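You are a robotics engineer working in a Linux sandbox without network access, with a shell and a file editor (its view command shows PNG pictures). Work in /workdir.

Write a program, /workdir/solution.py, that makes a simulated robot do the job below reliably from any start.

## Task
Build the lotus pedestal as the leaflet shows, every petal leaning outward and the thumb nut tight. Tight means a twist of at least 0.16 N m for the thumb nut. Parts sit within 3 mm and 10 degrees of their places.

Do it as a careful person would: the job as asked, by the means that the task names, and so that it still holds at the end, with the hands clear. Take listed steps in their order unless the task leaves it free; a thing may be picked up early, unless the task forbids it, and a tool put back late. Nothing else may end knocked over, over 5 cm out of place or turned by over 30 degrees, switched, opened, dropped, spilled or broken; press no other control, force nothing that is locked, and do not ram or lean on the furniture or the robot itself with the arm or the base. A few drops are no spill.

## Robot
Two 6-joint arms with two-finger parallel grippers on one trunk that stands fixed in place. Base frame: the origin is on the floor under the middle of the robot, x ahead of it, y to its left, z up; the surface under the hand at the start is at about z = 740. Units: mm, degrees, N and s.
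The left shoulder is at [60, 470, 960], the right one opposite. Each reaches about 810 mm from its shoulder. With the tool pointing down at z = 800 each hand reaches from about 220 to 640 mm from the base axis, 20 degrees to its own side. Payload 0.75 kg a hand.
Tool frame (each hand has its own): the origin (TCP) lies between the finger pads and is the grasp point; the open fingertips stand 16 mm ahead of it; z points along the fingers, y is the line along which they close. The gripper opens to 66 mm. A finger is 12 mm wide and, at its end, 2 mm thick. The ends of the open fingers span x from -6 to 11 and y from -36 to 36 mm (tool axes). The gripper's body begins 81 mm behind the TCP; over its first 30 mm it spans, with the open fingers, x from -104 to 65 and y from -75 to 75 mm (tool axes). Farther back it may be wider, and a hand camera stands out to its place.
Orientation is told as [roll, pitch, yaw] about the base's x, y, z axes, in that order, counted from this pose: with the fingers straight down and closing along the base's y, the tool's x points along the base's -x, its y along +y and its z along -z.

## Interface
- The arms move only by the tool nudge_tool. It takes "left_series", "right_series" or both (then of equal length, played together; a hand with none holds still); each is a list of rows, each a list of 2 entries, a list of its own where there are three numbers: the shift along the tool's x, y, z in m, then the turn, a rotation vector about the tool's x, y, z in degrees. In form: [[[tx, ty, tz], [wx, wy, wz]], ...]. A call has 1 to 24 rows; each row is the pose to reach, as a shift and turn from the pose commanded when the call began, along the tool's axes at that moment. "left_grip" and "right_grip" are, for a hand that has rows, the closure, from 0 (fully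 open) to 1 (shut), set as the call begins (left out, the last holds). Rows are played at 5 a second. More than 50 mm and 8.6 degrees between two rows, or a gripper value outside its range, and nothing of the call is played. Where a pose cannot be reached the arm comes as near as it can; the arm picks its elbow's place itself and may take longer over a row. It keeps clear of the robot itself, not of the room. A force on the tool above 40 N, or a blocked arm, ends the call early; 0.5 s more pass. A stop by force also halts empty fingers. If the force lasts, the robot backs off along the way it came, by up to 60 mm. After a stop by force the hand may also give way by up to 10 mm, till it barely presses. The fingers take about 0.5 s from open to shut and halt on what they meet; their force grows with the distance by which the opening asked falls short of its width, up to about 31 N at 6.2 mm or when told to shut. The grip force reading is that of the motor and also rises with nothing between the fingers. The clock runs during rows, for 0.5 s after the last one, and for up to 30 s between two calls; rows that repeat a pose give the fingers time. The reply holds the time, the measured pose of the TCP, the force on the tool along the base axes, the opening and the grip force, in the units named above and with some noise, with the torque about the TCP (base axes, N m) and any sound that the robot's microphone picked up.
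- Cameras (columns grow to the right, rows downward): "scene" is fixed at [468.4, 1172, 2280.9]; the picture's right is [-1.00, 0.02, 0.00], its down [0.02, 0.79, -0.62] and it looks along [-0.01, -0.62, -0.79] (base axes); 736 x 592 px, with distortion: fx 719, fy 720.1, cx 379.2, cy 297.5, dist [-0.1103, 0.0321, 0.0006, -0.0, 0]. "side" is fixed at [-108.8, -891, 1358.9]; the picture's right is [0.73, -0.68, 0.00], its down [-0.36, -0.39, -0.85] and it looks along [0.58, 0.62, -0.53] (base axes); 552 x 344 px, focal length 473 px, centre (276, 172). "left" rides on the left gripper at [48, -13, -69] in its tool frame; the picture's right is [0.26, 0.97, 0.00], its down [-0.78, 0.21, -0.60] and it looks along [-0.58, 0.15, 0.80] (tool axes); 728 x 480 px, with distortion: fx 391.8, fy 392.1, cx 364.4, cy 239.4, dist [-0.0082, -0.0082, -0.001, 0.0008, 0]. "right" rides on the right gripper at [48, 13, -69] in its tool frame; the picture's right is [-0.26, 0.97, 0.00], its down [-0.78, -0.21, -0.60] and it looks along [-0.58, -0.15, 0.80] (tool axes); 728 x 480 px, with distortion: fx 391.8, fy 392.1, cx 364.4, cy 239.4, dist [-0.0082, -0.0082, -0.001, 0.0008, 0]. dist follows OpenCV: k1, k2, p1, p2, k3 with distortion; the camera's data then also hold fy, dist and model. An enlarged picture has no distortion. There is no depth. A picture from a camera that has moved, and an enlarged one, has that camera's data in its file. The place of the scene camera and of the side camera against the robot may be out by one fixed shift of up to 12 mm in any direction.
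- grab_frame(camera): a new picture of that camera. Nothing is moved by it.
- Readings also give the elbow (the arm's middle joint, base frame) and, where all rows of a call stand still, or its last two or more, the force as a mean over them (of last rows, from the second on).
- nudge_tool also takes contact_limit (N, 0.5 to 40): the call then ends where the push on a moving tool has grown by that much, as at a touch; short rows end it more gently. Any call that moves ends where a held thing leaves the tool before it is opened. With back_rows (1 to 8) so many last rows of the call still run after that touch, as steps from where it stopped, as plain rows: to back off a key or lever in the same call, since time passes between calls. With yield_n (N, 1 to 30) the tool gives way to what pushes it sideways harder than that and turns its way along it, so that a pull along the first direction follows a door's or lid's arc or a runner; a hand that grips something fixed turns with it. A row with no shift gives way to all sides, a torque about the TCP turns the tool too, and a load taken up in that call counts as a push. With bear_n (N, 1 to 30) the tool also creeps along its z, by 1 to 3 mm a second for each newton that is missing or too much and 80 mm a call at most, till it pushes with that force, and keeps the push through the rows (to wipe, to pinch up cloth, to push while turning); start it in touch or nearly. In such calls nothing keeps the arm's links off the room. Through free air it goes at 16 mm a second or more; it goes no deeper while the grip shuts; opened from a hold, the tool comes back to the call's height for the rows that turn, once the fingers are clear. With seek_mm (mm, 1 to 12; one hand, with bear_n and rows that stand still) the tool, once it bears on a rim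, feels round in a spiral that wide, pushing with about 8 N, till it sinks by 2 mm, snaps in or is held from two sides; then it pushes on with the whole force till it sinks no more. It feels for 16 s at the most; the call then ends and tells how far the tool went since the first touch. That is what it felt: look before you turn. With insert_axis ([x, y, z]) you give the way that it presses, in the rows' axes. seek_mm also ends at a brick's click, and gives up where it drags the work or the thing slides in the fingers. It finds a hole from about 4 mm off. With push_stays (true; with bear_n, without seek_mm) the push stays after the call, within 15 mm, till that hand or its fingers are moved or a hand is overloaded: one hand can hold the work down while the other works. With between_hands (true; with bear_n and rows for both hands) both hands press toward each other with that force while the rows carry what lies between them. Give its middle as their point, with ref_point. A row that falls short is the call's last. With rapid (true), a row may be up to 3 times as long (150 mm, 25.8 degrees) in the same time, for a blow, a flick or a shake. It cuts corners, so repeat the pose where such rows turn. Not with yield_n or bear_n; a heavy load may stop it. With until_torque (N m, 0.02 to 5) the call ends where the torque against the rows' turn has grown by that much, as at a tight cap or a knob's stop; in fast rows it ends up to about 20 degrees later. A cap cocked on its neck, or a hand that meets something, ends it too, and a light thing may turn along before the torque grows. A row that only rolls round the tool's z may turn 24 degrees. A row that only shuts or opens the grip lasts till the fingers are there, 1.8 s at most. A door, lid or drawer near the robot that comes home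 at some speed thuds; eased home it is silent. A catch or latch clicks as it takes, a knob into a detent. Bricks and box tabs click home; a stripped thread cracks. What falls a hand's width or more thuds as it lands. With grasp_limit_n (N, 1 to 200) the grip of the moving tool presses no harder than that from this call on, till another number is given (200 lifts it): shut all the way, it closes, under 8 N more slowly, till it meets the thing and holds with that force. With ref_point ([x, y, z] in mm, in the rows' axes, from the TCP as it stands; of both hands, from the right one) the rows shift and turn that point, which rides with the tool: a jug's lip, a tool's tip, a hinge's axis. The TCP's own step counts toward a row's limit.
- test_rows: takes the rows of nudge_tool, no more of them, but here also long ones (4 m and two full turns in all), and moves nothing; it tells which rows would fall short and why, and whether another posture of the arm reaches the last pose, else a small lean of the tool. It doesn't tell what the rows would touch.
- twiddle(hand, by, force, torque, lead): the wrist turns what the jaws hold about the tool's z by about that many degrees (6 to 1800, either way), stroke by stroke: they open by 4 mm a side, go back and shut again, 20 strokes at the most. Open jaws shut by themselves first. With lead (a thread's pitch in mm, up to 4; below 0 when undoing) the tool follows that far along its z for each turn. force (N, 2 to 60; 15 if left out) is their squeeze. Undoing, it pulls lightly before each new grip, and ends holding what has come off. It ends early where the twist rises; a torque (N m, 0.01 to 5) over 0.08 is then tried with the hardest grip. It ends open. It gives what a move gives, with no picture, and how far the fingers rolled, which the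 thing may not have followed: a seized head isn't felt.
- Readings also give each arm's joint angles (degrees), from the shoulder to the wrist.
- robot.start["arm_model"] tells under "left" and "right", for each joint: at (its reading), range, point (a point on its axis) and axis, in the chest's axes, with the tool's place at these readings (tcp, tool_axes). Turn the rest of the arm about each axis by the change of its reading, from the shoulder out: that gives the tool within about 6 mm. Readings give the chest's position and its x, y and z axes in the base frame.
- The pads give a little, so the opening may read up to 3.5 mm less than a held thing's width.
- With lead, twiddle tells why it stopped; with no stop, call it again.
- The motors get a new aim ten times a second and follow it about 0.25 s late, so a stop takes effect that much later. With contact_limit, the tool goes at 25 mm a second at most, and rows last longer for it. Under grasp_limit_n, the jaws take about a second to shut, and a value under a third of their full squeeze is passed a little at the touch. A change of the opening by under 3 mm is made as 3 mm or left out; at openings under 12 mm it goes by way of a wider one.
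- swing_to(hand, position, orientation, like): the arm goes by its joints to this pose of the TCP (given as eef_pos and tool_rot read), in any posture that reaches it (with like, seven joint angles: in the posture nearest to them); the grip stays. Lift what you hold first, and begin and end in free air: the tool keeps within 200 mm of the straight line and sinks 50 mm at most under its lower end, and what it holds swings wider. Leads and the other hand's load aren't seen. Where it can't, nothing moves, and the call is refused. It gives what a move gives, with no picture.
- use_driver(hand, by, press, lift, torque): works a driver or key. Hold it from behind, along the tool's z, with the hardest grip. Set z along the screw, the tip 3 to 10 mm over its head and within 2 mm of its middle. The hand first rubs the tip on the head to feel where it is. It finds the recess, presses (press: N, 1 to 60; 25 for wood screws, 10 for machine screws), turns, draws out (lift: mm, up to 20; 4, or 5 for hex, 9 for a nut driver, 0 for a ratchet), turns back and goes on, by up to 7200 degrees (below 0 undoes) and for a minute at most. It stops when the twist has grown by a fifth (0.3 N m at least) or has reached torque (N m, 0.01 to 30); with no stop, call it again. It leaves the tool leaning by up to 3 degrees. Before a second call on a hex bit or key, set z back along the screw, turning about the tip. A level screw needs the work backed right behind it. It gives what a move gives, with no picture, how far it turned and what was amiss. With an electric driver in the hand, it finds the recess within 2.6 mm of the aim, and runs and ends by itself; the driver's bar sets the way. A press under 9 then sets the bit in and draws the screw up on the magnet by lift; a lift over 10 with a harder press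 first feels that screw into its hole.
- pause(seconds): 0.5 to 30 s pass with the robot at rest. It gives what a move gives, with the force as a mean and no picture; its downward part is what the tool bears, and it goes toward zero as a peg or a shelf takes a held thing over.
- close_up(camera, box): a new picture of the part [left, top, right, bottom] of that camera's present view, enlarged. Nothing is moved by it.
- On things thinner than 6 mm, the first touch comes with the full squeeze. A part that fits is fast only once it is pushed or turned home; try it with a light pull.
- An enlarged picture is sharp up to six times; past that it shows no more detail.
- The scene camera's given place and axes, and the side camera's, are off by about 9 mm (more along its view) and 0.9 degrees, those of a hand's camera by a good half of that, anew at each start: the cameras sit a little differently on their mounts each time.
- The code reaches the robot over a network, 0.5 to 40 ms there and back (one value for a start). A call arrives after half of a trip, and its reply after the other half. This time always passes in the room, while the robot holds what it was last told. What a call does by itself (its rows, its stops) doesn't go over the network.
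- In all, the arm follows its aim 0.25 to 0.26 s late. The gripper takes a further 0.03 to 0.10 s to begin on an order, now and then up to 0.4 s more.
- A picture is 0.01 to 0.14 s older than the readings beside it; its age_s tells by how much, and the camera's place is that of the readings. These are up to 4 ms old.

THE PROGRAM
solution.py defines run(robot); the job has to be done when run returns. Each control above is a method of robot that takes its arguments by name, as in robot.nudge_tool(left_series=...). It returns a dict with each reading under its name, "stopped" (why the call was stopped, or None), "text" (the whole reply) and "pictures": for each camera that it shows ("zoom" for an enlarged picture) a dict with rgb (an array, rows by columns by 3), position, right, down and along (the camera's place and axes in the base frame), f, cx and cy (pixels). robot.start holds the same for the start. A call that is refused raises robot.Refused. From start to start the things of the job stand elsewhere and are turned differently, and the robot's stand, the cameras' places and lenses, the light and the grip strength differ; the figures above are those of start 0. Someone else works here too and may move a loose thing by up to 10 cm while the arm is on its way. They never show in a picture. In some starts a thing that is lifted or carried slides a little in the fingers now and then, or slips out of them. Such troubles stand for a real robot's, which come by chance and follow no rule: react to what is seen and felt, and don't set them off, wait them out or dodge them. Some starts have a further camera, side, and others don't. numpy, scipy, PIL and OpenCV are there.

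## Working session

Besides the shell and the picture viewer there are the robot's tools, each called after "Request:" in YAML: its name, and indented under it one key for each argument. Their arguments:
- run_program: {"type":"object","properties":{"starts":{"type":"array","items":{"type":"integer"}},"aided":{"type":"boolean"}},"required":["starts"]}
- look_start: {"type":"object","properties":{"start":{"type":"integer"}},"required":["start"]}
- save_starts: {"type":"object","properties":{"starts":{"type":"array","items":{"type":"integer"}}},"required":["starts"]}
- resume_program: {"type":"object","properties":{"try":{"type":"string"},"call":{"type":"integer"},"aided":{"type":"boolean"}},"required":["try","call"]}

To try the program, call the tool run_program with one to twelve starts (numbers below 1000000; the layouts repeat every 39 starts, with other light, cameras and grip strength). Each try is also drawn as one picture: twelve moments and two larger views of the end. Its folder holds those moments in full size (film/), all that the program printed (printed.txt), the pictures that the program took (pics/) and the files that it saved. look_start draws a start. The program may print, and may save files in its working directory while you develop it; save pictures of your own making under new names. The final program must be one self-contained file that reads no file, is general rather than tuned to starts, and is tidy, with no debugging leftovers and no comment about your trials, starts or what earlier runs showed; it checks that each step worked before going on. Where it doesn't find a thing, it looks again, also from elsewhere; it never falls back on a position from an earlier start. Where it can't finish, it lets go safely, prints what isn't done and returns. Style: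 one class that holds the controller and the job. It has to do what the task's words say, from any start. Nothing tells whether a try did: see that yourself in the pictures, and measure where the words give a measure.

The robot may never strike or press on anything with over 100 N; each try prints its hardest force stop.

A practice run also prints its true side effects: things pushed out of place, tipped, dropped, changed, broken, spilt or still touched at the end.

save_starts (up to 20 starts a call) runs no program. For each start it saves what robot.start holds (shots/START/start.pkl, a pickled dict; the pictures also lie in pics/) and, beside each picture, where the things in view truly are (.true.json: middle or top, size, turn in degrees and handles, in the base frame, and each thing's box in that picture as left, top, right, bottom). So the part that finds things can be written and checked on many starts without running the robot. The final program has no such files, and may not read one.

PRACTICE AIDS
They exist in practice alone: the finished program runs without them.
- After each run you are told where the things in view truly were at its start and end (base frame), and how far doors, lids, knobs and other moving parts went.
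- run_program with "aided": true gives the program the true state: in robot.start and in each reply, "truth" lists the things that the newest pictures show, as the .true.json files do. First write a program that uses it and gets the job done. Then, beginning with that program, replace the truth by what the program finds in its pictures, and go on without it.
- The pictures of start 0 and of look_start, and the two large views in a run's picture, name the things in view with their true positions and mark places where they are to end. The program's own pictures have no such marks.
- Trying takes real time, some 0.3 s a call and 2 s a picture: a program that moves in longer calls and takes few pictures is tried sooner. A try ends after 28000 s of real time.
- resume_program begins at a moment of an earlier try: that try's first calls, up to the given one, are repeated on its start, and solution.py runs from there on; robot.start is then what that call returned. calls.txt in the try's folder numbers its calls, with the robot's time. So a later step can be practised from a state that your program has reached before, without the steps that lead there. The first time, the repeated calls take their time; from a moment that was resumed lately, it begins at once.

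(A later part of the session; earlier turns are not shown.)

```bash
cd /workdir && cat src/d_vision.py src/e_arm.py
```

```text
# ---------------------------------------------------------------- pictures

def make_view(picture):
    """A picture without distortion, with the camera pose that the robot reports for it."""
    rgb, f = np.ascontiguousarray(picture["rgb"]), picture["f"]
    if "dist" in picture:
        lens = np.array([[f, 0, picture["cx"]], [0, picture["fy"], picture["cy"]], [0, 0, 1]])
        plain = lens.copy()
        plain[1, 1] = f
        rgb = cv2.undistort(rgb, lens, np.array(picture["dist"], float), None, plain)
    pose = frame(picture["position"], picture["along"], picture["right"])
    return Record(smooth=cv2.GaussianBlur(rgb.astype(np.float32), (0, 0), 1.0), f=f, pose=pose, reported=pose,
                  middle=np.array([picture["cx"], picture["cy"]]), size=np.array(rgb.shape[1::-1]),
                  covers=[], slopes=None)


def project(view, points):
    local = carry(inverse(view.pose), points)
    return view.middle + view.f * local[..., :2] / np.maximum(local[..., 2:], 1.0)


def on_level(view, pixels, height):
    """Where the rays through these pixels meet a level plane."""
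    pixels = np.asarray(pixels, float)
    rays = np.concatenate([(pixels - view.middle) / view.f, np.ones_like(pixels[..., :1])], -1)
    rays = rays @ view.pose[:3, :3].T
    eye = view.pose[:3, 3]
    return eye + rays * (height - eye[2]) / np.minimum(rays[..., 2:], -1e-3)


def inside(view, pixels, margin=2):
    return ((pixels > margin) & (pixels < view.size - 1 - margin)).all(-1)


def hidden(view, points, bodies):
    """Which points lie behind any of the (shape, pose) bodies."""
    eye = view.pose[:3, 3]
    rays = (points - eye).astype(np.float32)
    limit = 1 + 0.35 / np.linalg.norm(rays, axis=1)[:, None]
    covered = np.zeros(len(points), bool)
    pixels = project(view, points)
    for shape, pose in bodies:
        corners = carry(pose, shape.points)
        flat = project(view, corners)
        near = ~covered & ((pixels >= flat.min(0)) & (pixels <= flat.max(0))).all(1)
        if not near.any():
            continue
        faces = shape.faces[shape.normals @ carry(inverse(pose), eye) > shape.levels]
        a, b, c = (corners - eye)[faces.T].transpose(0, 2, 1)
        duals = cross(b, c), cross(c, a), cross(a, b)
        volume = np.minimum((duals[0] * a).sum(0), -1e-9)
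        u, v, w = (rays[near] @ (dual / volume).astype(np.float32) for dual in duals)
        covered[near] = ((np.minimum(np.minimum(u, v), w) >= 0) & (u + v + w > limit[near])).any(1)
    return covered


def edge_points(view, shape, pose, others=(), most=260):
    """Points on the shape's visible edges, with their pixels and outward normals there."""
    edges, rim = shown_edges(shape, carry(inverse(pose), view.pose[:3, 3]))
    corners = carry(pose, shape.points)
    keep = ((corners - view.pose[:3, 3]) @ view.pose[:3, 2] > 8)[edges].all(1)
    edges, rim = edges[keep], rim[keep]
    flat = project(view, corners)
    run = flat[edges[:, 1]] - flat[edges[:, 0]]
    length = np.maximum(np.linalg.norm(run, axis=1), 1e-6)
    counted = np.minimum(length, view.size[0])
    total = np.cumsum(counted)
    spacing = max(3.0, counted.sum() / (2 * most))
    marks = np.arange(1.0, counted.sum(), spacing)
    index = np.searchsorted(total, marks)
    part = (1 - (total[index] - marks) / counted[index])[:, None]
    points = corners[edges[index, 0]] * (1 - part) + corners[edges[index, 1]] * part
    pixels = project(view, points)
    keep = inside(view, pixels)
    keep[keep] = ~hidden(view, points[keep], [*view.covers, *others, (shape, pose)])
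    index = index[keep]
    normals = np.c_[-run[index, 1], run[index, 0]] / length[index, None]
    return Record(points=points[keep], pixels=pixels[keep], normals=normals, rim=rim[index],
                  length=len(index) * spacing, share=len(index) / max(len(marks), 1),
                  edges=edges[index], part=part[keep])


def edges_across(view, marks, reach, tint=None):
    """Offsets and weights of the likeliest edges that cross each mark's normal.

    With a tint, a rim counts less where what lies inside it has another colour.
    """
    steps = np.arange(-reach, reach + 1)
    line = marks.pixels[:, None] + marks.normals[:, None] * np.arange(-reach - 4, reach + 5)[None, :, None]
    along = (marks.normals[:, ::-1] * [1, -1])[:, None]
    colours = sum(cv2.remap(view.smooth, (line + along * k).astype(np.float32), None, cv2.INTER_LINEAR,
                            borderMode=cv2.BORDER_REPLICATE) for k in (-2, 0, 2)) / 3
    slope = colours[:, 2:] - colours[:, :-2]
    hue = slope - colours[:, 1:-1] * (slope.sum(2) / (colours[:, 1:-1].sum(2) + 30))[..., None]
    size = np.sqrt((slope ** 2).sum(2) + 4 * (hue ** 2).sum(2))
    left, here, right = size[:, 2:-4], size[:, 3:-3], size[:, 4:-2]
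    contrast = here / (colours[:, 4:-4].mean(2) + 25)
    weight = np.where((here >= left) & (here > right), np.clip((contrast - 0.04) / 0.2, 0, 1), 0)
    weight = weight * np.sqrt(here / (cv2.dilate(here, np.ones((1, 9), np.uint8)) + 1e-6))
    if tint is not None:
        inner, outer = tint(colours[:, 1:-7]), tint(colours[:, 7:-1])
        weight = np.where(marks.rim[:, None], weight * (0.1 + 0.9 * inner) * (1 - 0.3 * outer), weight)
    offset = steps + (right - left) / np.maximum(4 * here - 2 * (left + right), 1e-6)
    best = np.argsort(-weight * np.exp(-(steps / reach) ** 2), axis=1)[:, :4]
    return np.take_along_axis(offset, best, 1), np.take_along_axis(weight, best, 1)


def pixel_rates(view, marks, origin):
    """Pixels along the marks' normals for each mm and degree of a step about origin."""
    local = carry(inverse(view.pose), marks.points)
    pull = np.c_[marks.normals, -(marks.normals * local[:, :2]).sum(1) / local[:, 2]] * view.f / local[:, 2:]
    pull = pull @ view.pose[:3, :3].T
    return np.c_[pull, np.radians(cross((marks.points - origin).T, pull.T).T)]


def oriented_edges(view):
    """For eight directions: how near each place is to an edge that faces that way (half size)."""
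    logs = np.log(cv2.resize(view.smooth, None, fx=0.5, fy=0.5, interpolation=cv2.INTER_AREA) + 25)
    layers = np.dstack([logs.mean(2), 2 * (logs[..., 0] - logs[..., 1]), logs[..., 1] - logs[..., 2]])
    dx, dy = (cv2.Sobel(layers, cv2.CV_32F, *order, scale=0.25) for order in ((1, 0), (0, 1)))
    sizes = [np.sqrt(((dx * np.float32(np.cos(a)) + dy * np.float32(np.sin(a))) ** 2).sum(2))
             for a in np.arange(8) * np.pi / 8]
    maps = []
    for k in range(8):
        clear = np.clip((sizes[k] - 1.5 * sizes[(k + 4) % 8] - 0.03) / 0.2, 0, 1)
        wide = cv2.GaussianBlur(cv2.dilate(clear, np.ones((3, 3), np.uint8)), (0, 0), 1.2)
        maps.append(np.pad(wide - cv2.blur(wide, (21, 21)) / 2, 81))
    return maps


def slide(view, shape, pose, reach, others=(), level=False):
    """The pose, moved by up to reach mm to where its edges match best, and that match.

    It moves across the line of sight or, with level, at its own height.
    """
    marks = edge_points(view, shape, pose, others, most=110)
    if len(marks.points) < 12:
        return pose, 0.0
    if view.slopes is None:
        view.slopes = oriented_edges(view)
    middle = marks.points.mean(0)
    scale = view.f / carry(inverse(view.pose), middle)[2]
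    r = int(np.clip(reach * scale / 2, 2, 80))
    kinds = np.round(np.arctan2(marks.normals[:, 1], marks.normals[:, 0]) * 8 / np.pi).astype(int) % 8
    score = np.zeros((2 * r + 1, 2 * r + 1), np.float32)
    for (column, row), k in zip(((marks.pixels + 0.5) / 2).astype(int) + 81, kinds):
        score += view.slopes[k][row - r:row + r + 1, column - r:column + r + 1]
    row, column = np.unravel_index(score.argmax(), score.shape)
    pixels = np.array([column - r, row - r]) * 2
    way = view.pose[:3, :2] @ (pixels / scale)
    if level:
        way = on_level(view, project(view, middle) + pixels, middle[2]) - middle
    return shift(way) @ pose, float(score.max() / len(kinds))


def fit(view, shape, pose, slack, others=(), tint=None, reaches=(16, 8, 4), expected=None):
    """Draws the shape's edges onto the picture's: the pose, and the share of edges that bear it out.

    slack is how far the pose may be from the expected one: six standard deviations (mm and
    degrees along the base axes), or their covariance.
    """
    expected = pose if expected is None else expected
    slack = np.asarray(slack, float)
    prior = np.linalg.inv(np.diag(slack ** 2) if slack.ndim == 1 else slack)
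    for reach in reaches:
        marks = edge_points(view, shape, pose, others, most=260 if reach < 6 else 150)
        count = len(marks.points)
        if count < 12:
            return Record(pose=pose, support=0.0, count=count, length=0.0, share=0.0, spread=np.linalg.inv(prior))
        offsets, weights = edges_across(view, marks, reach, tint)
        rates = pixel_rates(view, marks, pose[:3, 3])
        drift, step = step_between(expected, pose), np.zeros(6)
        for sigma in np.geomspace(reach / 2, max(reach / 7, 0.7), 7):
            miss = offsets - (rates @ step)[:, None]
            belief = weights * np.exp(-0.5 * (miss / sigma) ** 2)
            belief /= belief.sum(1, keepdims=True) + 0.15
            trust = min(1.0, 100 / count) / max(sigma, 1.0) ** 2
            stiffness = trust * (rates.T * belief.sum(1)) @ rates + prior
            step += np.linalg.solve(stiffness, trust * rates.T @ (belief * miss).sum(1) - prior @ (drift + step))
        pose = moved(pose, step)
    miss = offsets - (rates @ step)[:, None]
    allowed = max(1.2, 0.3 * view.f / norm(marks.points.mean(0) - view.pose[:3, 3]))
    hits = (np.minimum(2 * weights, 1) * np.exp(-0.5 * (miss / allowed) ** 2)).max(1)
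    return Record(pose=pose, support=float(hits.mean()), count=count, length=marks.length, share=marks.share,
                  spread=np.linalg.inv(stiffness))


# ---------------------------------------------------------------- telling things apart

ON_A_LEVEL = [8, 8, 1.2, 0.6, 0.6, 12]
ANYHOW = [8, 8, 8, 14, 14, 14]
BETWEEN_VIEWS = np.diag([1.2, 1.2, 1.2, 0.5, 0.5, 0.5]) ** 2


def is_one_of(thing, things):
    return any(thing is other for other in things)


def middle_of(thing):
    return carry(thing.pose, thing.kind.solid.middle)


def corners_of(kind, pose):
    return carry(pose, kind.shape.points)


def rested(kind, pose, level):
    """The pose, lowered or raised until the part rests on that level."""
    return shift(Z * (level - corners_of(kind, pose)[:, 2].min())) @ pose


def lies_level(thing):
    """Whether a thing lies as on a bare top: a petal on its back, any other part upright."""
    axis = -(thing.pose @ thing.kind.blade)[:3, 0] if is_one_of(thing.kind, PETALS) else thing.pose[:3, 2]
    return angle_between(axis, Z) < 3.5


def slack_of(thing):
    return [3, 3, 1.2, 0.5, 0.5, 4] if lies_level(thing) else [3, 3, 3, 5, 5, 5]


def usual_attitudes(kind):
    if is_one_of(kind, PETALS):
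        return [frame([0, 0, 0], heading(yaw), -Z) @ inverse(kind.blade) for yaw in range(0, 360, 15)]
    if is_one_of(kind, RACKS):
        return [turn(Z * yaw) for yaw in range(-20, 21, 4)]
    return [turn(Z * yaw) for yaw in range(0, max(kind.period, 1), 10)]


def odd_attitudes(kind):
    """How a part may lean on others or lie after a fall."""
    if is_one_of(kind, PETALS):
        tilts = [heading(way) * tilt for tilt in (25, 50, 75) for way in range(0, 360, 60 if tilt < 40 else 45)]
        return [turn(tilt) @ flat for tilt in tilts + [X * 180] for flat in usual_attitudes(kind)[::2]]
    if is_one_of(kind, RACKS):
        return []
    return [turn(X * 180) @ usual for usual in usual_attitudes(kind)] + [
        turn(heading(way) * tilt) for tilt in (25, 90, 155) for way in range(0, 360, 30)]


def fit_across(views, kind, pose, slack, others, leeway=5.0):
    """Fits a part in each view that shows it, in turn, from up to leeway mm off; then tells how well all agree."""
    for view in views:
        sight = pose[:3, 3] - view.pose[:3, 3]
        reach = int(np.clip(leeway * view.f / norm(sight), 8, 40))
        found = fit(view, kind.shape, pose, slack, others, kind.tint, (reach, reach * 2 // 3, reach // 3 + 2, 4))
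        if found.support > 0.45 and found.share > 0.15:
            sunk = TABLE - 2.5 - corners_of(kind, found.pose)[:, 2].min()
            pose = shift(sight * max(sunk, 0) / min(sight[2], -30)) @ found.pose
            slack, leeway = found.spread + BETWEEN_VIEWS, 4.0
    checks = [fit(view, kind.shape, pose, BETWEEN_VIEWS, others, kind.tint, (9, 4) if len(views) > 1 else (4,))
              for view in views]
    shares = np.array([check.share for check in checks]) + 1e-6
    return Record(kind=kind, pose=pose, length=checks[0].length, share=shares.max(),
                  support=float(shares ** 2 @ [check.support for check in checks] / (shares ** 2).sum()))


def best_match(views, guesses, reach, others, possible=bool, tried=5):
    """The (kind, pose, slack) guess that explains most of the edges about it, fitted."""
    slid = [(*slide(views[0], kind.shape, pose, reach or kind.solid.radius * 0.7 + 6, others, level=True), kind, slack)
            for kind, pose, slack in guesses]
    slid.sort(key=lambda entry: -entry[1])
    chosen = [entry for index, entry in enumerate(slid)
              if sum(earlier[2] is entry[2] for earlier in slid[:index]) < tried and entry[1] > 0.45 * slid[0][1]]
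    fits = [fit_across(views, kind, pose, slack, others) for pose, _, kind, slack in chosen]
    return next(filter(possible, sorted(fits, key=merit, reverse=True)), None)


def merit(found):
    return (found.support - 0.5) * np.sqrt(found.length) if found else -np.inf


def identify(views, pixel, kinds, others, possible, level=TABLE, reach=None):
    """What shows at a pixel of the first view, or None."""
    def guesses(attitudes, slack, lift):
        for kind in kinds:
            for attitude in attitudes(kind):
                pose = rested(kind, attitude, level + lift)
                middle = carry(pose, kind.solid.middle)
                yield kind, shift(on_level(views[0], pixel, middle[2]) - middle) @ pose, slack

    found = best_match(views, guesses(usual_attitudes, ON_A_LEVEL, 0), reach, others, possible)
    if found and found.support > 0.5 and is_one_of(found.kind, PETALS):
        freed = fit_across(views, found.kind, found.pose, ANYHOW, others)
        found = freed if freed.support > found.support + 0.04 and possible(freed) else found
    if reach is None and not (found and found.support > 0.8):
        odd = best_match(views, guesses(odd_attitudes, ANYHOW, 2), reach, others, possible, tried=12)
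        found = odd if odd and merit(odd) > merit(found) * 1.2 else found
    return found if found and found.support > 0.6 and found.share > 0.25 else None


def outline_of_table(views):
    """The ranges of x and y that the green top covers, along its own sides, and its yaw."""
    cells = np.dstack([*np.meshgrid(np.arange(150, 900, 3.0), np.arange(-900, 900, 3.0)), np.full((600, 250), TABLE)])
    green = np.zeros(cells.shape[:2], np.uint8)
    for view in views:
        mask = cv2.morphologyEx((greenness(view.smooth) > 0.5).astype(np.uint8), cv2.MORPH_OPEN, np.ones((7, 7)))
        green |= cv2.remap(mask, project(view, cells).astype(np.float32), None, cv2.INTER_NEAREST)
    _, labels, sizes, _ = cv2.connectedComponentsWithStats(green)
    points = cells[(labels > 0) & (sizes[labels, 4] > 2000)]
    yaw = min(np.arange(-12, 12.1, 0.25), key=lambda angle: np.ptp(np.percentile(points @ heading(angle), [0.3, 99.7])))
    return np.percentile(points @ about_z(yaw)[:, :2], [0.2, 99.8], axis=0).T, yaw


# ---------------------------------------------------------------- arm kinematics
# side is 1 for the left arm and -1 for the right one; joints are the six that move.

UPPER_ARM, ELBOW_OFFSET, FOREARM, HAND = 305.9, 11.24, 300.0, 199.9
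LOWEST = np.array([-100, -60, 19, -170, 10, -171.0])
HIGHEST = np.array([130, 67, 150, 170, 121, 171.0])


def shoulder_of(side):
    return np.array([60.0, 470.0 * side, 960.0])


def about_z(angle):
    c, s = np.cos(np.radians(angle)), np.sin(np.radians(angle))
    return np.array([[c, -s, 0], [s, c, 0], [0, 0, 1.0]])


def about_y(angle):
    c, s = np.cos(np.radians(angle)), np.sin(np.radians(angle))
    return np.array([[c, 0, s], [0, 1.0, 0], [-s, 0, c]])


def elbow_of(side, joints):
    return shoulder_of(side) + UPPER_ARM * heading(-side * joints[0], 90 - joints[1] - ELBOW_OFFSET)


def tool_of(side, joints):
    forearm = about_z(-side * joints[0]) @ about_y(joints[1] + joints[2])
    pose = np.eye(4)
    pose[:3, :3] = forearm @ about_z(-side * joints[3]) @ about_y(joints[4]) @ about_z(-side * joints[5])
    pose[:3, 3] = elbow_of(side, joints) + FOREARM * forearm[:, 2] + HAND * pose[:3, 2]
    return pose


def joints_of(side, pose):
    """The joints for a tool pose with the wrist bent forward, or None beyond the arm's length."""
    wrist = pose[:3, 3] - HAND * pose[:3, 2] - shoulder_of(side)
    cosine = (wrist @ wrist - UPPER_ARM ** 2 - FOREARM ** 2) / (2 * UPPER_ARM * FOREARM)
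    if abs(cosine) > 1:
        return None
    bend = np.arccos(cosine)
    lean = np.arctan2(norm(wrist[:2]), wrist[2]) - np.arctan2(FOREARM * np.sin(bend), UPPER_ARM + FOREARM * cosine)
    lean, bend, swing = np.degrees(lean), np.degrees(bend), bearing(wrist)
    r = (about_z(swing) @ about_y(lean + bend)).T @ pose[:3, :3]
    return np.array([-side * swing, lean - ELBOW_OFFSET, bend + ELBOW_OFFSET, -side * bearing(r[:2, 2]),
                     np.degrees(np.arccos(np.clip(r[2, 2], -1, 1))), -side * bearing([-r[2, 0], r[2, 1]])])


def reading_pose(position, rotation):
    roll, pitch, yaw = rotation
    return shift(position) @ turn(Z * yaw) @ turn(Y * pitch) @ turn(X * roll) @ turn(Y * 180)


def usual_lag(side, joints):
    """How far a command leads each joint at rest: after it moved up (row 0) and down (row 1)."""
    tool = tool_of(side, joints)
    way = heading(-side * joints[0])
    levers = [(point - shoulder_of(side)) @ way
              for point in (elbow_of(side, joints), tool[:3, 3] - HAND * tool[:3, 2], tool[:3, 3])]
    load = np.dot(levers, [0.008, 0.0078, 0.0037])
    return np.array([[0.15, -0.04 * load, 0.15, 0.25, 0.1, 0.2],
                     [-0.18, -1.0 - 0.17 * load, -0.55, -0.22, -0.35, -0.2]])
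```

```bash
cd /workdir && cat src/f_control.py src/g_calib.py
```

```text
# ---------------------------------------------------------------- the robot at work

class LotusBuilder:
    """Drives both arms, keeps track of what is on the table, and builds the pedestal."""

    def __init__(self, robot):
        self.robot = robot
        self.arms = {side: Record(name=name, side=side, offsets=np.zeros(6), mount=np.eye(4), way=np.zeros(6, int),
                                  learnt_lag=np.zeros((2, 6)), lens=robot.start["pictures"][name], load=None)
                     for name, side in (("left", 1), ("right", -1))}
        self.things = []
        self.fixtures = []
        self.base = self.table = self.table_size = None
        self.searches = 0
        self.take_in(robot.start)
        for arm in self.arms.values():
            self.lose_aim(arm)

    # ------------------------------------------------------------ readings

    def take_in(self, reply):
        """Keeps the readings; the tool's pose refines the coarser joint angles."""
        for arm in self.arms.values():
            joints = np.delete(np.array(reply[f"{arm.name}_joint angles"], float), 2)
            pose = reading_pose(reply[f"{arm.name}_eef_pos"], reply[f"{arm.name}_tool_rot"])
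            arm.read = least_squares(lambda q: np.r_[step_between(pose, tool_of(arm.side, q)), 2 * (q - joints)],
                                     joints, rounds=1)
            arm.width = reply[f"{arm.name}_width"]
            if arm.load and arm.width < 0.4 * arm.load.width:
                arm.load = None
        return reply

    def joints(self, arm):
        return arm.read + arm.offsets

    def tool(self, arm):
        return tool_of(arm.side, self.joints(arm))

    def other(self, arm):
        return self.arms[-arm.side]

    def reach(self, arm, pose):
        """The joints that truly put the tool at the pose, or None."""
        joints = joints_of(arm.side, pose)
        if joints is None or (joints - arm.offsets < LOWEST).any() or (joints - arm.offsets > HIGHEST).any():
            return None
        return joints

    # ------------------------------------------------------------ moving

    def lag(self, arm, read, way):
        return (usual_lag(arm.side, read) + arm.learnt_lag)[way, np.arange(6)]

    def lose_aim(self, arm):
        """After a stop, the commanded joints can only be guessed."""
        arm.aim = arm.read + usual_lag(arm.side, arm.read).mean(0)
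        arm.anchored = False

    def anchor(self, arm):
        """Makes the commanded joints known again, by a swing to where the arm is."""
        pose = tool_of(arm.side, arm.aim)
        r = (pose @ turn(Y * 180))[:3, :3]
        rotation = [bearing([r[2, 2], r[2, 1]]), -float(np.degrees(np.arcsin(r[2, 0]))), bearing(r[:2, 0])]
        try:
            self.take_in(self.robot.swing_to(hand=arm.name, position=pose[:3, 3].tolist(), orientation=rotation,
                                             like=np.insert(arm.aim, 2, 0).tolist()))
            arm.anchored = True
        except self.robot.Refused:
            pass

    def play(self, aims, width=None, **options):
        """Plays rows of commanded joints, given for each side; False if the robot stopped short."""
        count = max(len(rows) for rows in aims.values())
        for side in aims if width is not None else ():
            options[f"{self.arms[side].name}_grip"] = float(np.clip(1 - width / 66, 0, 1))
        for first in range(0, count, 22):
            for side, rows in aims.items():
                arm = self.arms[side]
                back = inverse(tool_of(side, arm.aim))
                chunk = [rows[min(k, len(rows) - 1)] for k in range(first, min(first + 22, count))]
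                steps = [back @ tool_of(side, joints) for joints in chunk]
                options[f"{arm.name}_series"] = [[(s[:3, 3] / 1000).tolist(), turn_of(s).tolist()] for s in steps]
                arm.aim = chunk[-1]
            if self.take_in(self.robot.nudge_tool(**options))["stopped"]:
                for side in aims:
                    self.lose_aim(self.arms[side])
                return False
        return True

    def rows_for(self, arm, route, pace):
        """Commanded joints along a route of true joints, at up to pace mm a row, leading each joint's friction."""
        route = np.array([arm.read] + [joints - arm.offsets for joints in route])
        dense = subdivided(route, 3)
        poses = [tool_of(arm.side, joints) for joints in dense]
        steps = np.array([step_between(a, b) for a, b in zip(poses, poses[1:])])
        effort = np.maximum(np.linalg.norm(steps[:, :3], axis=1), 5.7 * np.linalg.norm(steps[:, 3:], axis=1))
        effort = np.r_[0, np.cumsum(np.maximum(effort, 3 * np.abs(np.diff(dense, axis=0)).max(1)) + 1e-6)]
        shares = np.r_[0.4, np.ones(int(max(effort[-1] / pace + 0.3, 0))), 0.3] if effort[-1] > 3 else np.ones(1)
        marks = np.cumsum(shares) / shares.sum() * effort[-1]
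        rows, before, aim = [], arm.read, arm.aim
        for joints in np.array([np.interp(marks, effort, column) for column in dense.T]).T:
            moving = np.abs(joints - before) > 0.02
            arm.way = np.where(moving, joints < before, arm.way)
            before = np.where(moving, joints, before)
            aim = np.where(moving, joints + self.lag(arm, joints, arm.way), aim)
            rows.append(aim)
        return self.within_limits(arm, rows)

    def within_limits(self, arm, rows):
        """The rows, with more between those that lie too far apart."""
        checked = [arm.aim]
        for joints in rows:
            step = step_between(tool_of(arm.side, checked[-1]), tool_of(arm.side, joints))
            parts = int(max(norm(step[:3]) / 48.5, norm(step[3:]) / 8.2)) + 1
            checked += list(np.linspace(checked[-1], joints, parts + 1)[1:])
        return checked[1:]

    def follow(self, routes, pace=42.0, free=True, **options):
        """Moves arms along routes of true joints; in free air, it learns how far each joint trails."""
        before = {side: self.arms[side].read for side in routes}
        done = self.play({side: self.rows_for(self.arms[side], route, pace) for side, route in routes.items()},
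                         **options)
        for side in routes if done and free else ():
            arm = self.arms[side]
            surprise = np.clip(arm.aim - arm.read - self.lag(arm, arm.read, arm.way), -0.6, 0.6)
            went = (arm.read - before[side]) * (1 - 2 * arm.way) > 0.25
            arm.learnt_lag[arm.way, np.arange(6)] += 0.4 * surprise * went
        return done

    def line(self, arm, start, end):
        """Joints along the straight line between two tool poses, or None if it leaves the arm's reach."""
        step = step_between(start, end)
        parts = np.linspace(0, 1, 2 + int(max(norm(step[:3]) / 12, norm(step[3:]) / 5)))[1:]
        route = [self.reach(arm, moved(start, step * part)) for part in parts]
        if any(joints is None for joints in route) or (len(route) > 1 and np.abs(np.diff(route, axis=0)).max() > 40):
            return None
        return route

    def glide(self, arm, pose, pace=25.0, free=True, **options):
        """Moves the tool straight to the pose."""
        route = self.line(arm, self.tool(arm), pose)
        return route is not None and self.follow({arm.side: route}, pace, free, **options)

    def settle(self, arm, pose, point=(4, 0, 14), tolerance=0.9, tries=3):
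        """Creeps until a point of the tool is where the pose puts it; tells how far off it stays."""
        goal = joints_of(arm.side, pose)
        for remaining in range(tries, -1, -1):
            here = carry(self.tool(arm), point)
            miss = norm((here - carry(pose, point)) * [1, 1, 0.6])
            if miss < tolerance or not remaining or goal is None:
                return miss
            error = goal - self.joints(arm)
            effect = [norm(carry(tool_of(arm.side, self.joints(arm) + step), point) - here) for step in np.diag(error)]
            moving = (np.array(effect) > tolerance / 2) | (np.abs(error) > 0.8)
            way = np.where(moving, error < 0, arm.way)
            turned_back = arm.read + error + 0.85 * self.lag(arm, arm.read, way) + 0.15 * (arm.aim - arm.read)
            aim = np.where(way != arm.way, turned_back, arm.aim + 0.85 * error * moving)
            arm.way = way
            self.play({arm.side: self.within_limits(arm, [aim])})

    def grip(self, arm, width):
        """Opens or shuts the jaws to a width; tells the width that they reached."""
        self.play({arm.side: [arm.aim]}, width)
        return arm.width

    def strain(self, arm, joints):
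        """A cost for postures near the joints' limits or with a twisted wrist."""
        read = joints - arm.offsets
        room = np.minimum(read - LOWEST, HIGHEST - read)
        return float((np.clip(1 - room / 22, 0, 1) ** 2).sum() + (read[3] / 150) ** 2 + (read[5] / 300) ** 2)

    def ranked(self, arm, options):
        """Those options whose tool pose is in reach, cheapest first, with the posture's strain counted in."""
        reached = [(option, self.reach(arm, option.pose)) for option in options]
        for option, joints in reached:
            option.cost += np.inf if joints is None else self.strain(arm, joints)
        return sorted((option for option, joints in reached if joints is not None), key=lambda option: option.cost)

    # ------------------------------------------------------------ keeping clear

    def hand_bodies(self, side, pose, width):
        return [(PALM_SOLIDS[side], pose)] + [(FINGER_SOLIDS[sign], pose @ shift(Y * sign * width / 2))
                                              for sign in (1, -1)]

    def arm_bodies(self, arm, joints, width=None):
        """The palm, the two fingers, the forearm and, unless a width is given, what the hand holds."""
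        pose = tool_of(arm.side, joints)
        elbow = elbow_of(arm.side, joints)
        bodies = self.hand_bodies(arm.side, pose, arm.width if width is None else width)
        bodies.append((FOREARM_SOLID, frame(elbow, pose[:3, 3] - HAND * pose[:3, 2] - elbow, Z)))
        if arm.load and width is None:
            bodies.append((arm.load.kind.solid, pose @ arm.load.hold))
        return bodies

    def obstacles(self, arm=None, spare=()):
        """All but the table that is in an arm's way, leaving out the spared things."""
        bodies = self.fixtures + [(thing.kind.solid, thing.pose) for thing in self.things if not is_one_of(thing, spare)]
        return bodies + (self.arm_bodies(self.other(arm), self.joints(self.other(arm))) if arm else [])

    def clearance(self, bodies, obstacles, enough=30.0, table=True):
        gap = enough
        for body in bodies:
            if table:
                gap = min(gap, (body[0].dots @ body[1][2, :3]).min() + body[1][2, 3] - TABLE)
            for obstacle in obstacles:
                gap = gap_between(body, obstacle, gap) if gap > 0 else gap
        return gap

    def room_for(self, arm, poses, width, obstacles, enough=10.0):
        """The least gap around a hand at these poses. Its body needs more, and its fingertips may meet the table."""
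        gap = enough
        for pose in poses:
            joints = self.reach(arm, pose)
            if joints is None:
                return -np.inf
            palm, *fingers, forearm = self.arm_bodies(arm, joints, width)
            if self.clearance(fingers, []) < -1.0:
                return -1.0
            gap = self.clearance(fingers, obstacles, gap, table=False)
            gap = self.clearance([palm, forearm], obstacles, gap + 6) - 6 if gap > 0 else gap
            if gap <= 0:
                break
        return gap

    def route_is_clear(self, arm, route, obstacles, ends, margin):
        """Whether a route keeps a margin, which may shrink toward the gaps at its two ends."""
        dense = subdivided(route, np.array([2.5, 2.5, 2.5, 5, 5, 8]))
        places = np.array([carry(tool_of(arm.side, joints), [[0, 0, 0], [0, 75, -90]]) for joints in dense])
        gone = np.r_[0, np.cumsum(np.linalg.norm(np.diff(places, axis=0), axis=2).max(1))] * margin / 150
        margins = np.minimum(margin, np.minimum(ends[0] + gone, ends[1] + gone[-1] - gone) - 3)
        order = np.argsort((np.arange(len(dense)) * 0.618) % 1)
        return all(self.clearance(self.arm_bodies(arm, dense[k]), obstacles, max(margins[k], 0) + 1) >= margins[k]
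                   for k in order)

    def route_to(self, arm, goal):
        """A clear route of joints to the goal: direct, or by way of higher poses. None if there is none."""
        start, obstacles = self.joints(arm), self.obstacles(arm)
        ends = [self.clearance(self.arm_bodies(arm, joints), obstacles) for joints in (start, goal)]
        if ends[1] < 3:
            return None

        def exits(joints):
            pose = tool_of(arm.side, joints)
            toward = unit((shoulder_of(arm.side) - pose[:3, 3]) * [1, 1, 0])
            ways = [-70 * pose[:3, 2], 60 * Z + 15 * toward, 140 * Z + 50 * toward, 230 * Z + 110 * toward,
                    110 * Z - 25 * toward, 70 * Z + 90 * arm.side * Y]
            found = [self.reach(arm, shift(way) @ pose) for way in ways]
            return [[]] + [[via] for via in found if via is not None and np.abs(via - joints).max() < 100]

        middles = [[], [np.r_[(start + goal)[0] / 2, -10, 95, (start + goal)[3] / 2, 70, (start + goal)[5] / 2]],
                   [np.r_[start[0], -10, 95, start[3:]], np.r_[goal[0], -10, 95, goal[3:]]]]
        routes = [np.array([start, *out, *middle, *into, goal])
                  for out in exits(start) for middle in middles for into in exits(goal)]
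        routes.sort(key=lambda route: np.abs(np.diff(route, axis=0) * [5, 5, 5, 3, 3, 3]).max(1).sum() + 5 * len(route))
        return next((route[1:] for margin in (22, 10) for route in routes
                     if self.route_is_clear(arm, route, obstacles, ends, margin)), None)

    def travel(self, arm, pose, **options):
        """Takes the tool to the pose by a clear route."""
        goal = self.reach(arm, pose)
        route = None if goal is None else self.route_to(arm, goal)
        done = route is not None and self.follow({arm.side: route}, 36.0 if arm.load else 45.0, **options)
        if done and not arm.anchored and self.clearance(self.arm_bodies(arm, goal), self.obstacles(arm), 50) >= 50:
            self.anchor(arm)
        return done

    def bring(self, arm, pose, **options):
        """Travels to the pose; if need be, the other hand makes way first."""
        return self.travel(arm, pose, **options) or self.park(self.other(arm)) and self.travel(arm, pose, **options)

    def park(self, arm):
        return self.travel(arm, frame([400, 400 * arm.side, 1020], -Z, heading(180 - 12 * arm.side)))

    # ------------------------------------------------------------ looking

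    def place_view(self, view):
        """Gives a view its camera's true pose."""
        arm = self.arms[view.side]
        view.pose = (tool_of(arm.side, view.read + arm.offsets) @ inverse(tool_of(arm.side, view.read))
                     @ view.reported @ arm.mount)

    def covers(self, arm, pose=None, own=True):
        """The shapes of a hand that hide things from a camera."""
        pose = self.tool(arm) if pose is None else pose
        fingers = [(FINGER_COVERS[sign], pose @ shift(Y * sign * arm.width / 2)) for sign in (1, -1)]
        return fingers if own else fingers + [(PALM_COVERS[arm.side], pose)]

    def camera(self, arm, pose=None):
        """The view that the hand's camera has from a tool pose, without a picture."""
        pose = self.tool(arm) if pose is None else pose
        return Record(pose=pose @ camera_mount(arm.side) @ arm.mount, f=arm.lens["f"],
                      middle=np.array([arm.lens["cx"], arm.lens["cy"]]), size=np.array(arm.lens["rgb"].shape[1::-1]),
                      covers=self.covers(arm, pose) + self.covers(self.other(arm), own=False))

    def look(self, arm, points=None, margin=8.0):
        """A picture from the hand's camera; given points, enlarged to them and margin mm around."""
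        camera, box = self.camera(arm), None
        if points is not None:
            pixels = np.clip(project(camera, points), 0, camera.size)
            rim = margin * camera.f / norm(np.mean(points, axis=0) - camera.pose[:3, 3])
            share = max(((np.ptp(pixels, axis=0) + 2 * rim) / camera.size).max(), 0.2)
            if share < 0.85:
                half = camera.size * share / 2
                middle = np.clip((pixels.min(0) + pixels.max(0)) / 2, half, camera.size - half)
                box = [int(edge) for edge in np.r_[middle - half, middle + half]]
        if box:
            view = make_view(self.robot.close_up(camera=arm.name, box=box)["pictures"]["zoom"])
        else:
            view = make_view(self.robot.grab_frame(camera=arm.name)["pictures"][arm.name])
        view.side, view.read, view.covers = arm.side, arm.read, camera.covers
        self.place_view(view)
        return view

    def looking_pose(self, arm, target, azimuth, rise, distance, roll=0.0, row=130):
        """The tool pose whose camera sees the target in that picture row, from that direction.

        Without roll, the camera is on top of the hand and the picture is level.
        """
        sight = -heading(azimuth, rise)
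        camera = frame(target - distance * sight, sight, heading(azimuth + 90)) @ turn(Z * roll)
        tip = np.degrees(np.arctan((row - arm.lens["cy"]) / arm.lens["f"]))
        return camera @ turn(X * tip) @ inverse(camera_mount(arm.side) @ arm.mount)

    def look_at(self, arm, points, wishes, spare=(), frame_points=None):
        """Goes to see points from the best of the wished (cost, azimuth, rise, distance) places; a view or None."""
        target = np.mean(points, axis=0)
        other = self.other(arm)
        screens = self.shapes(spare) + self.covers(other, own=False)
        screens += [(other.load.kind.shape, self.tool(other) @ other.load.hold)] if other.load else []
        options = []
        for cost, azimuth, rise, distance in wishes:
            poses = [self.looking_pose(arm, target, azimuth, rise, distance, roll) for roll in range(-180, 180, 30)]
            blocked = hidden(self.camera(arm, poses[0]), points, screens).mean()
            options += [Record(cost=cost + 4 * blocked, pose=pose) for pose in poses]
        options = self.ranked(arm, options)
        for option in options:
            option.cost += np.abs(self.reach(arm, option.pose) - self.joints(arm)).max() / 200
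        obstacles = self.obstacles(arm)
        clear = (option.pose for option in sorted(options, key=lambda option: option.cost)
                 if self.room_for(arm, [option.pose], 66, obstacles, 16) >= 16)
        if any(self.travel(arm, pose, width=None if arm.load else 66) for _, pose in zip(range(6), clear)):
            return self.look(arm, frame_points)
        return None

    def azimuth_of(self, arm, point):
        """The direction in which the arm's shoulder lies from a point."""
        return bearing(shoulder_of(arm.side) - point)

    # ------------------------------------------------------------ calibration

    def search_base(self, view, guess=None):
        """The base in a view whose camera may be well off."""
        if guess is None:
            starts = [upright([x, y, TABLE], yaw) for x in (390, 470) for y in (-80, 0, 80) for yaw in range(0, 60, 10)]
        else:
            starts = [moved(guess, np.r_[0, 0, 0, tilt, yaw]) for yaw in (0, -5, 5)
                      for tilt in ((0, 0), (4, 0), (-4, 0), (0, 4), (0, -4))]
        slid = sorted((slide(view, BASE.shape, pose, 70, level=guess is None) for pose in starts), key=lambda s: -s[1])
        slack = [30, 30, 30, 5, 5, 6]
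        fits = [fit(view, BASE.shape, pose, slack, tint=BASE.tint, reaches=(16, 12, 8, 4, 3)) for pose, _ in slid[:6]]
        return max(fits, key=lambda found: found.support * min(found.count, 150))

    def solve_calibration(self, sightings, guess):
        """Joint offsets and camera mounts that bring all sightings of the base to one upright pose."""
        doubt = np.array([1.5, 1, 1, 3.5, 3.5, 3.5, 4, 4, 4, 0.5, 0.5, 0.5] * 2)

        def misses(values):
            for arm, own in zip(self.arms.values(), values[3:].reshape(2, 12)):
                arm.offsets, arm.mount = own[:6], moved(np.eye(4), own[6:])
            base, rows = upright([*values[:2], TABLE], values[2]), []
            for view, seen, weight in sightings:
                self.place_view(view)
                step = step_between(base, view.pose @ seen)
                step[5] = wrap(step[5], 60)
                rows.append(weight @ step)
            return np.array(rows)

        values = np.r_[guess[:2, 3], bearing(guess[:2, 0]), np.zeros(24)]
        trust = np.ones(len(sightings))
        for _ in range(3):
            values = least_squares(lambda v: np.r_[(misses(v) * trust[:, None]).ravel(), v[3:] / doubt], values, 1)
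            sizes = np.linalg.norm(misses(values), axis=1)
            trust = 1 / np.sqrt(1 + (sizes / max(4, 2 * np.median(sizes))) ** 4)
        return upright([*values[:2], TABLE], values[2]), sizes

    def sight_base(self, arm, guess):
        """One sighting of the base for the calibration, or None."""
        view = self.look(arm)
        found = self.search_base(view, guess)
        if found.support < 0.6 and guess is not None:
            found = self.search_base(view)
        if found.support < 0.6 or found.count < 80:
            return None
        if guess is not None:
            found.pose = found.pose @ turn(Z * 60 * round(wrap(bearing(guess[:2, 0]) - bearing(found.pose[:2, 0])) / 60))
        weight = np.linalg.inv(np.linalg.cholesky(found.spread + np.diag([0.4, 0.4, 0.4, 0.1, 0.1, 0.1]) ** 2))
        view.smooth = view.slopes = None
        return view, inverse(view.pose) @ found.pose, weight

    def calibrate(self):
        """Looks at the base from many postures, to learn where the hands and their cameras truly are."""
        for arm in self.arms.values():
            pose = self.tool(arm)
            self.glide(arm, shift(Z * max(1070 - pose[2, 3], 0)) @ pose)
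            self.anchor(arm)
        self.fixtures = [(make_solid(block((520, 900), 900, (TABLE, 1010)), spacing=60), np.eye(4)),
                         (WALL_SOLID, shift([660, 0, TABLE]))]
        postures = [(0, 62, 370, 0), (-25, 72, 350, 65), (-20, 50, 350, 125), (20, 45, 430, 60), (30, 42, 340, -20),
                    (-15, 40, 420, -60), (20, 60, 350, -120), (0, 80, 370, -50)]
        sightings, guess = [], None
        for arm in self.arms.values():
            self.park(self.other(arm))
            for azimuth, rise, distance, roll in postures:
                target = np.array([420.0, 0, 810]) if guess is None else guess[:3, 3] + 75 * Z
                poses = (self.looking_pose(arm, target, self.azimuth_of(arm, target) + azimuth * arm.side, rise - less,
                                           distance + 2 * less, roll * arm.side, 150) for less in (0, 8, 16))
                if any(self.travel(arm, pose) for pose in poses):
                    sighting = self.sight_base(arm, guess)
                    if sighting:
                        sightings.append(sighting)
                        first = sighting[0].pose @ sighting[1] if guess is None else guess
                        guess, sizes = self.solve_calibration(sightings, first)
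                        self.things = [Record(kind=BASE, pose=guess, seat=np.eye(4))]
        self.base = self.things[0]
        return sizes
```

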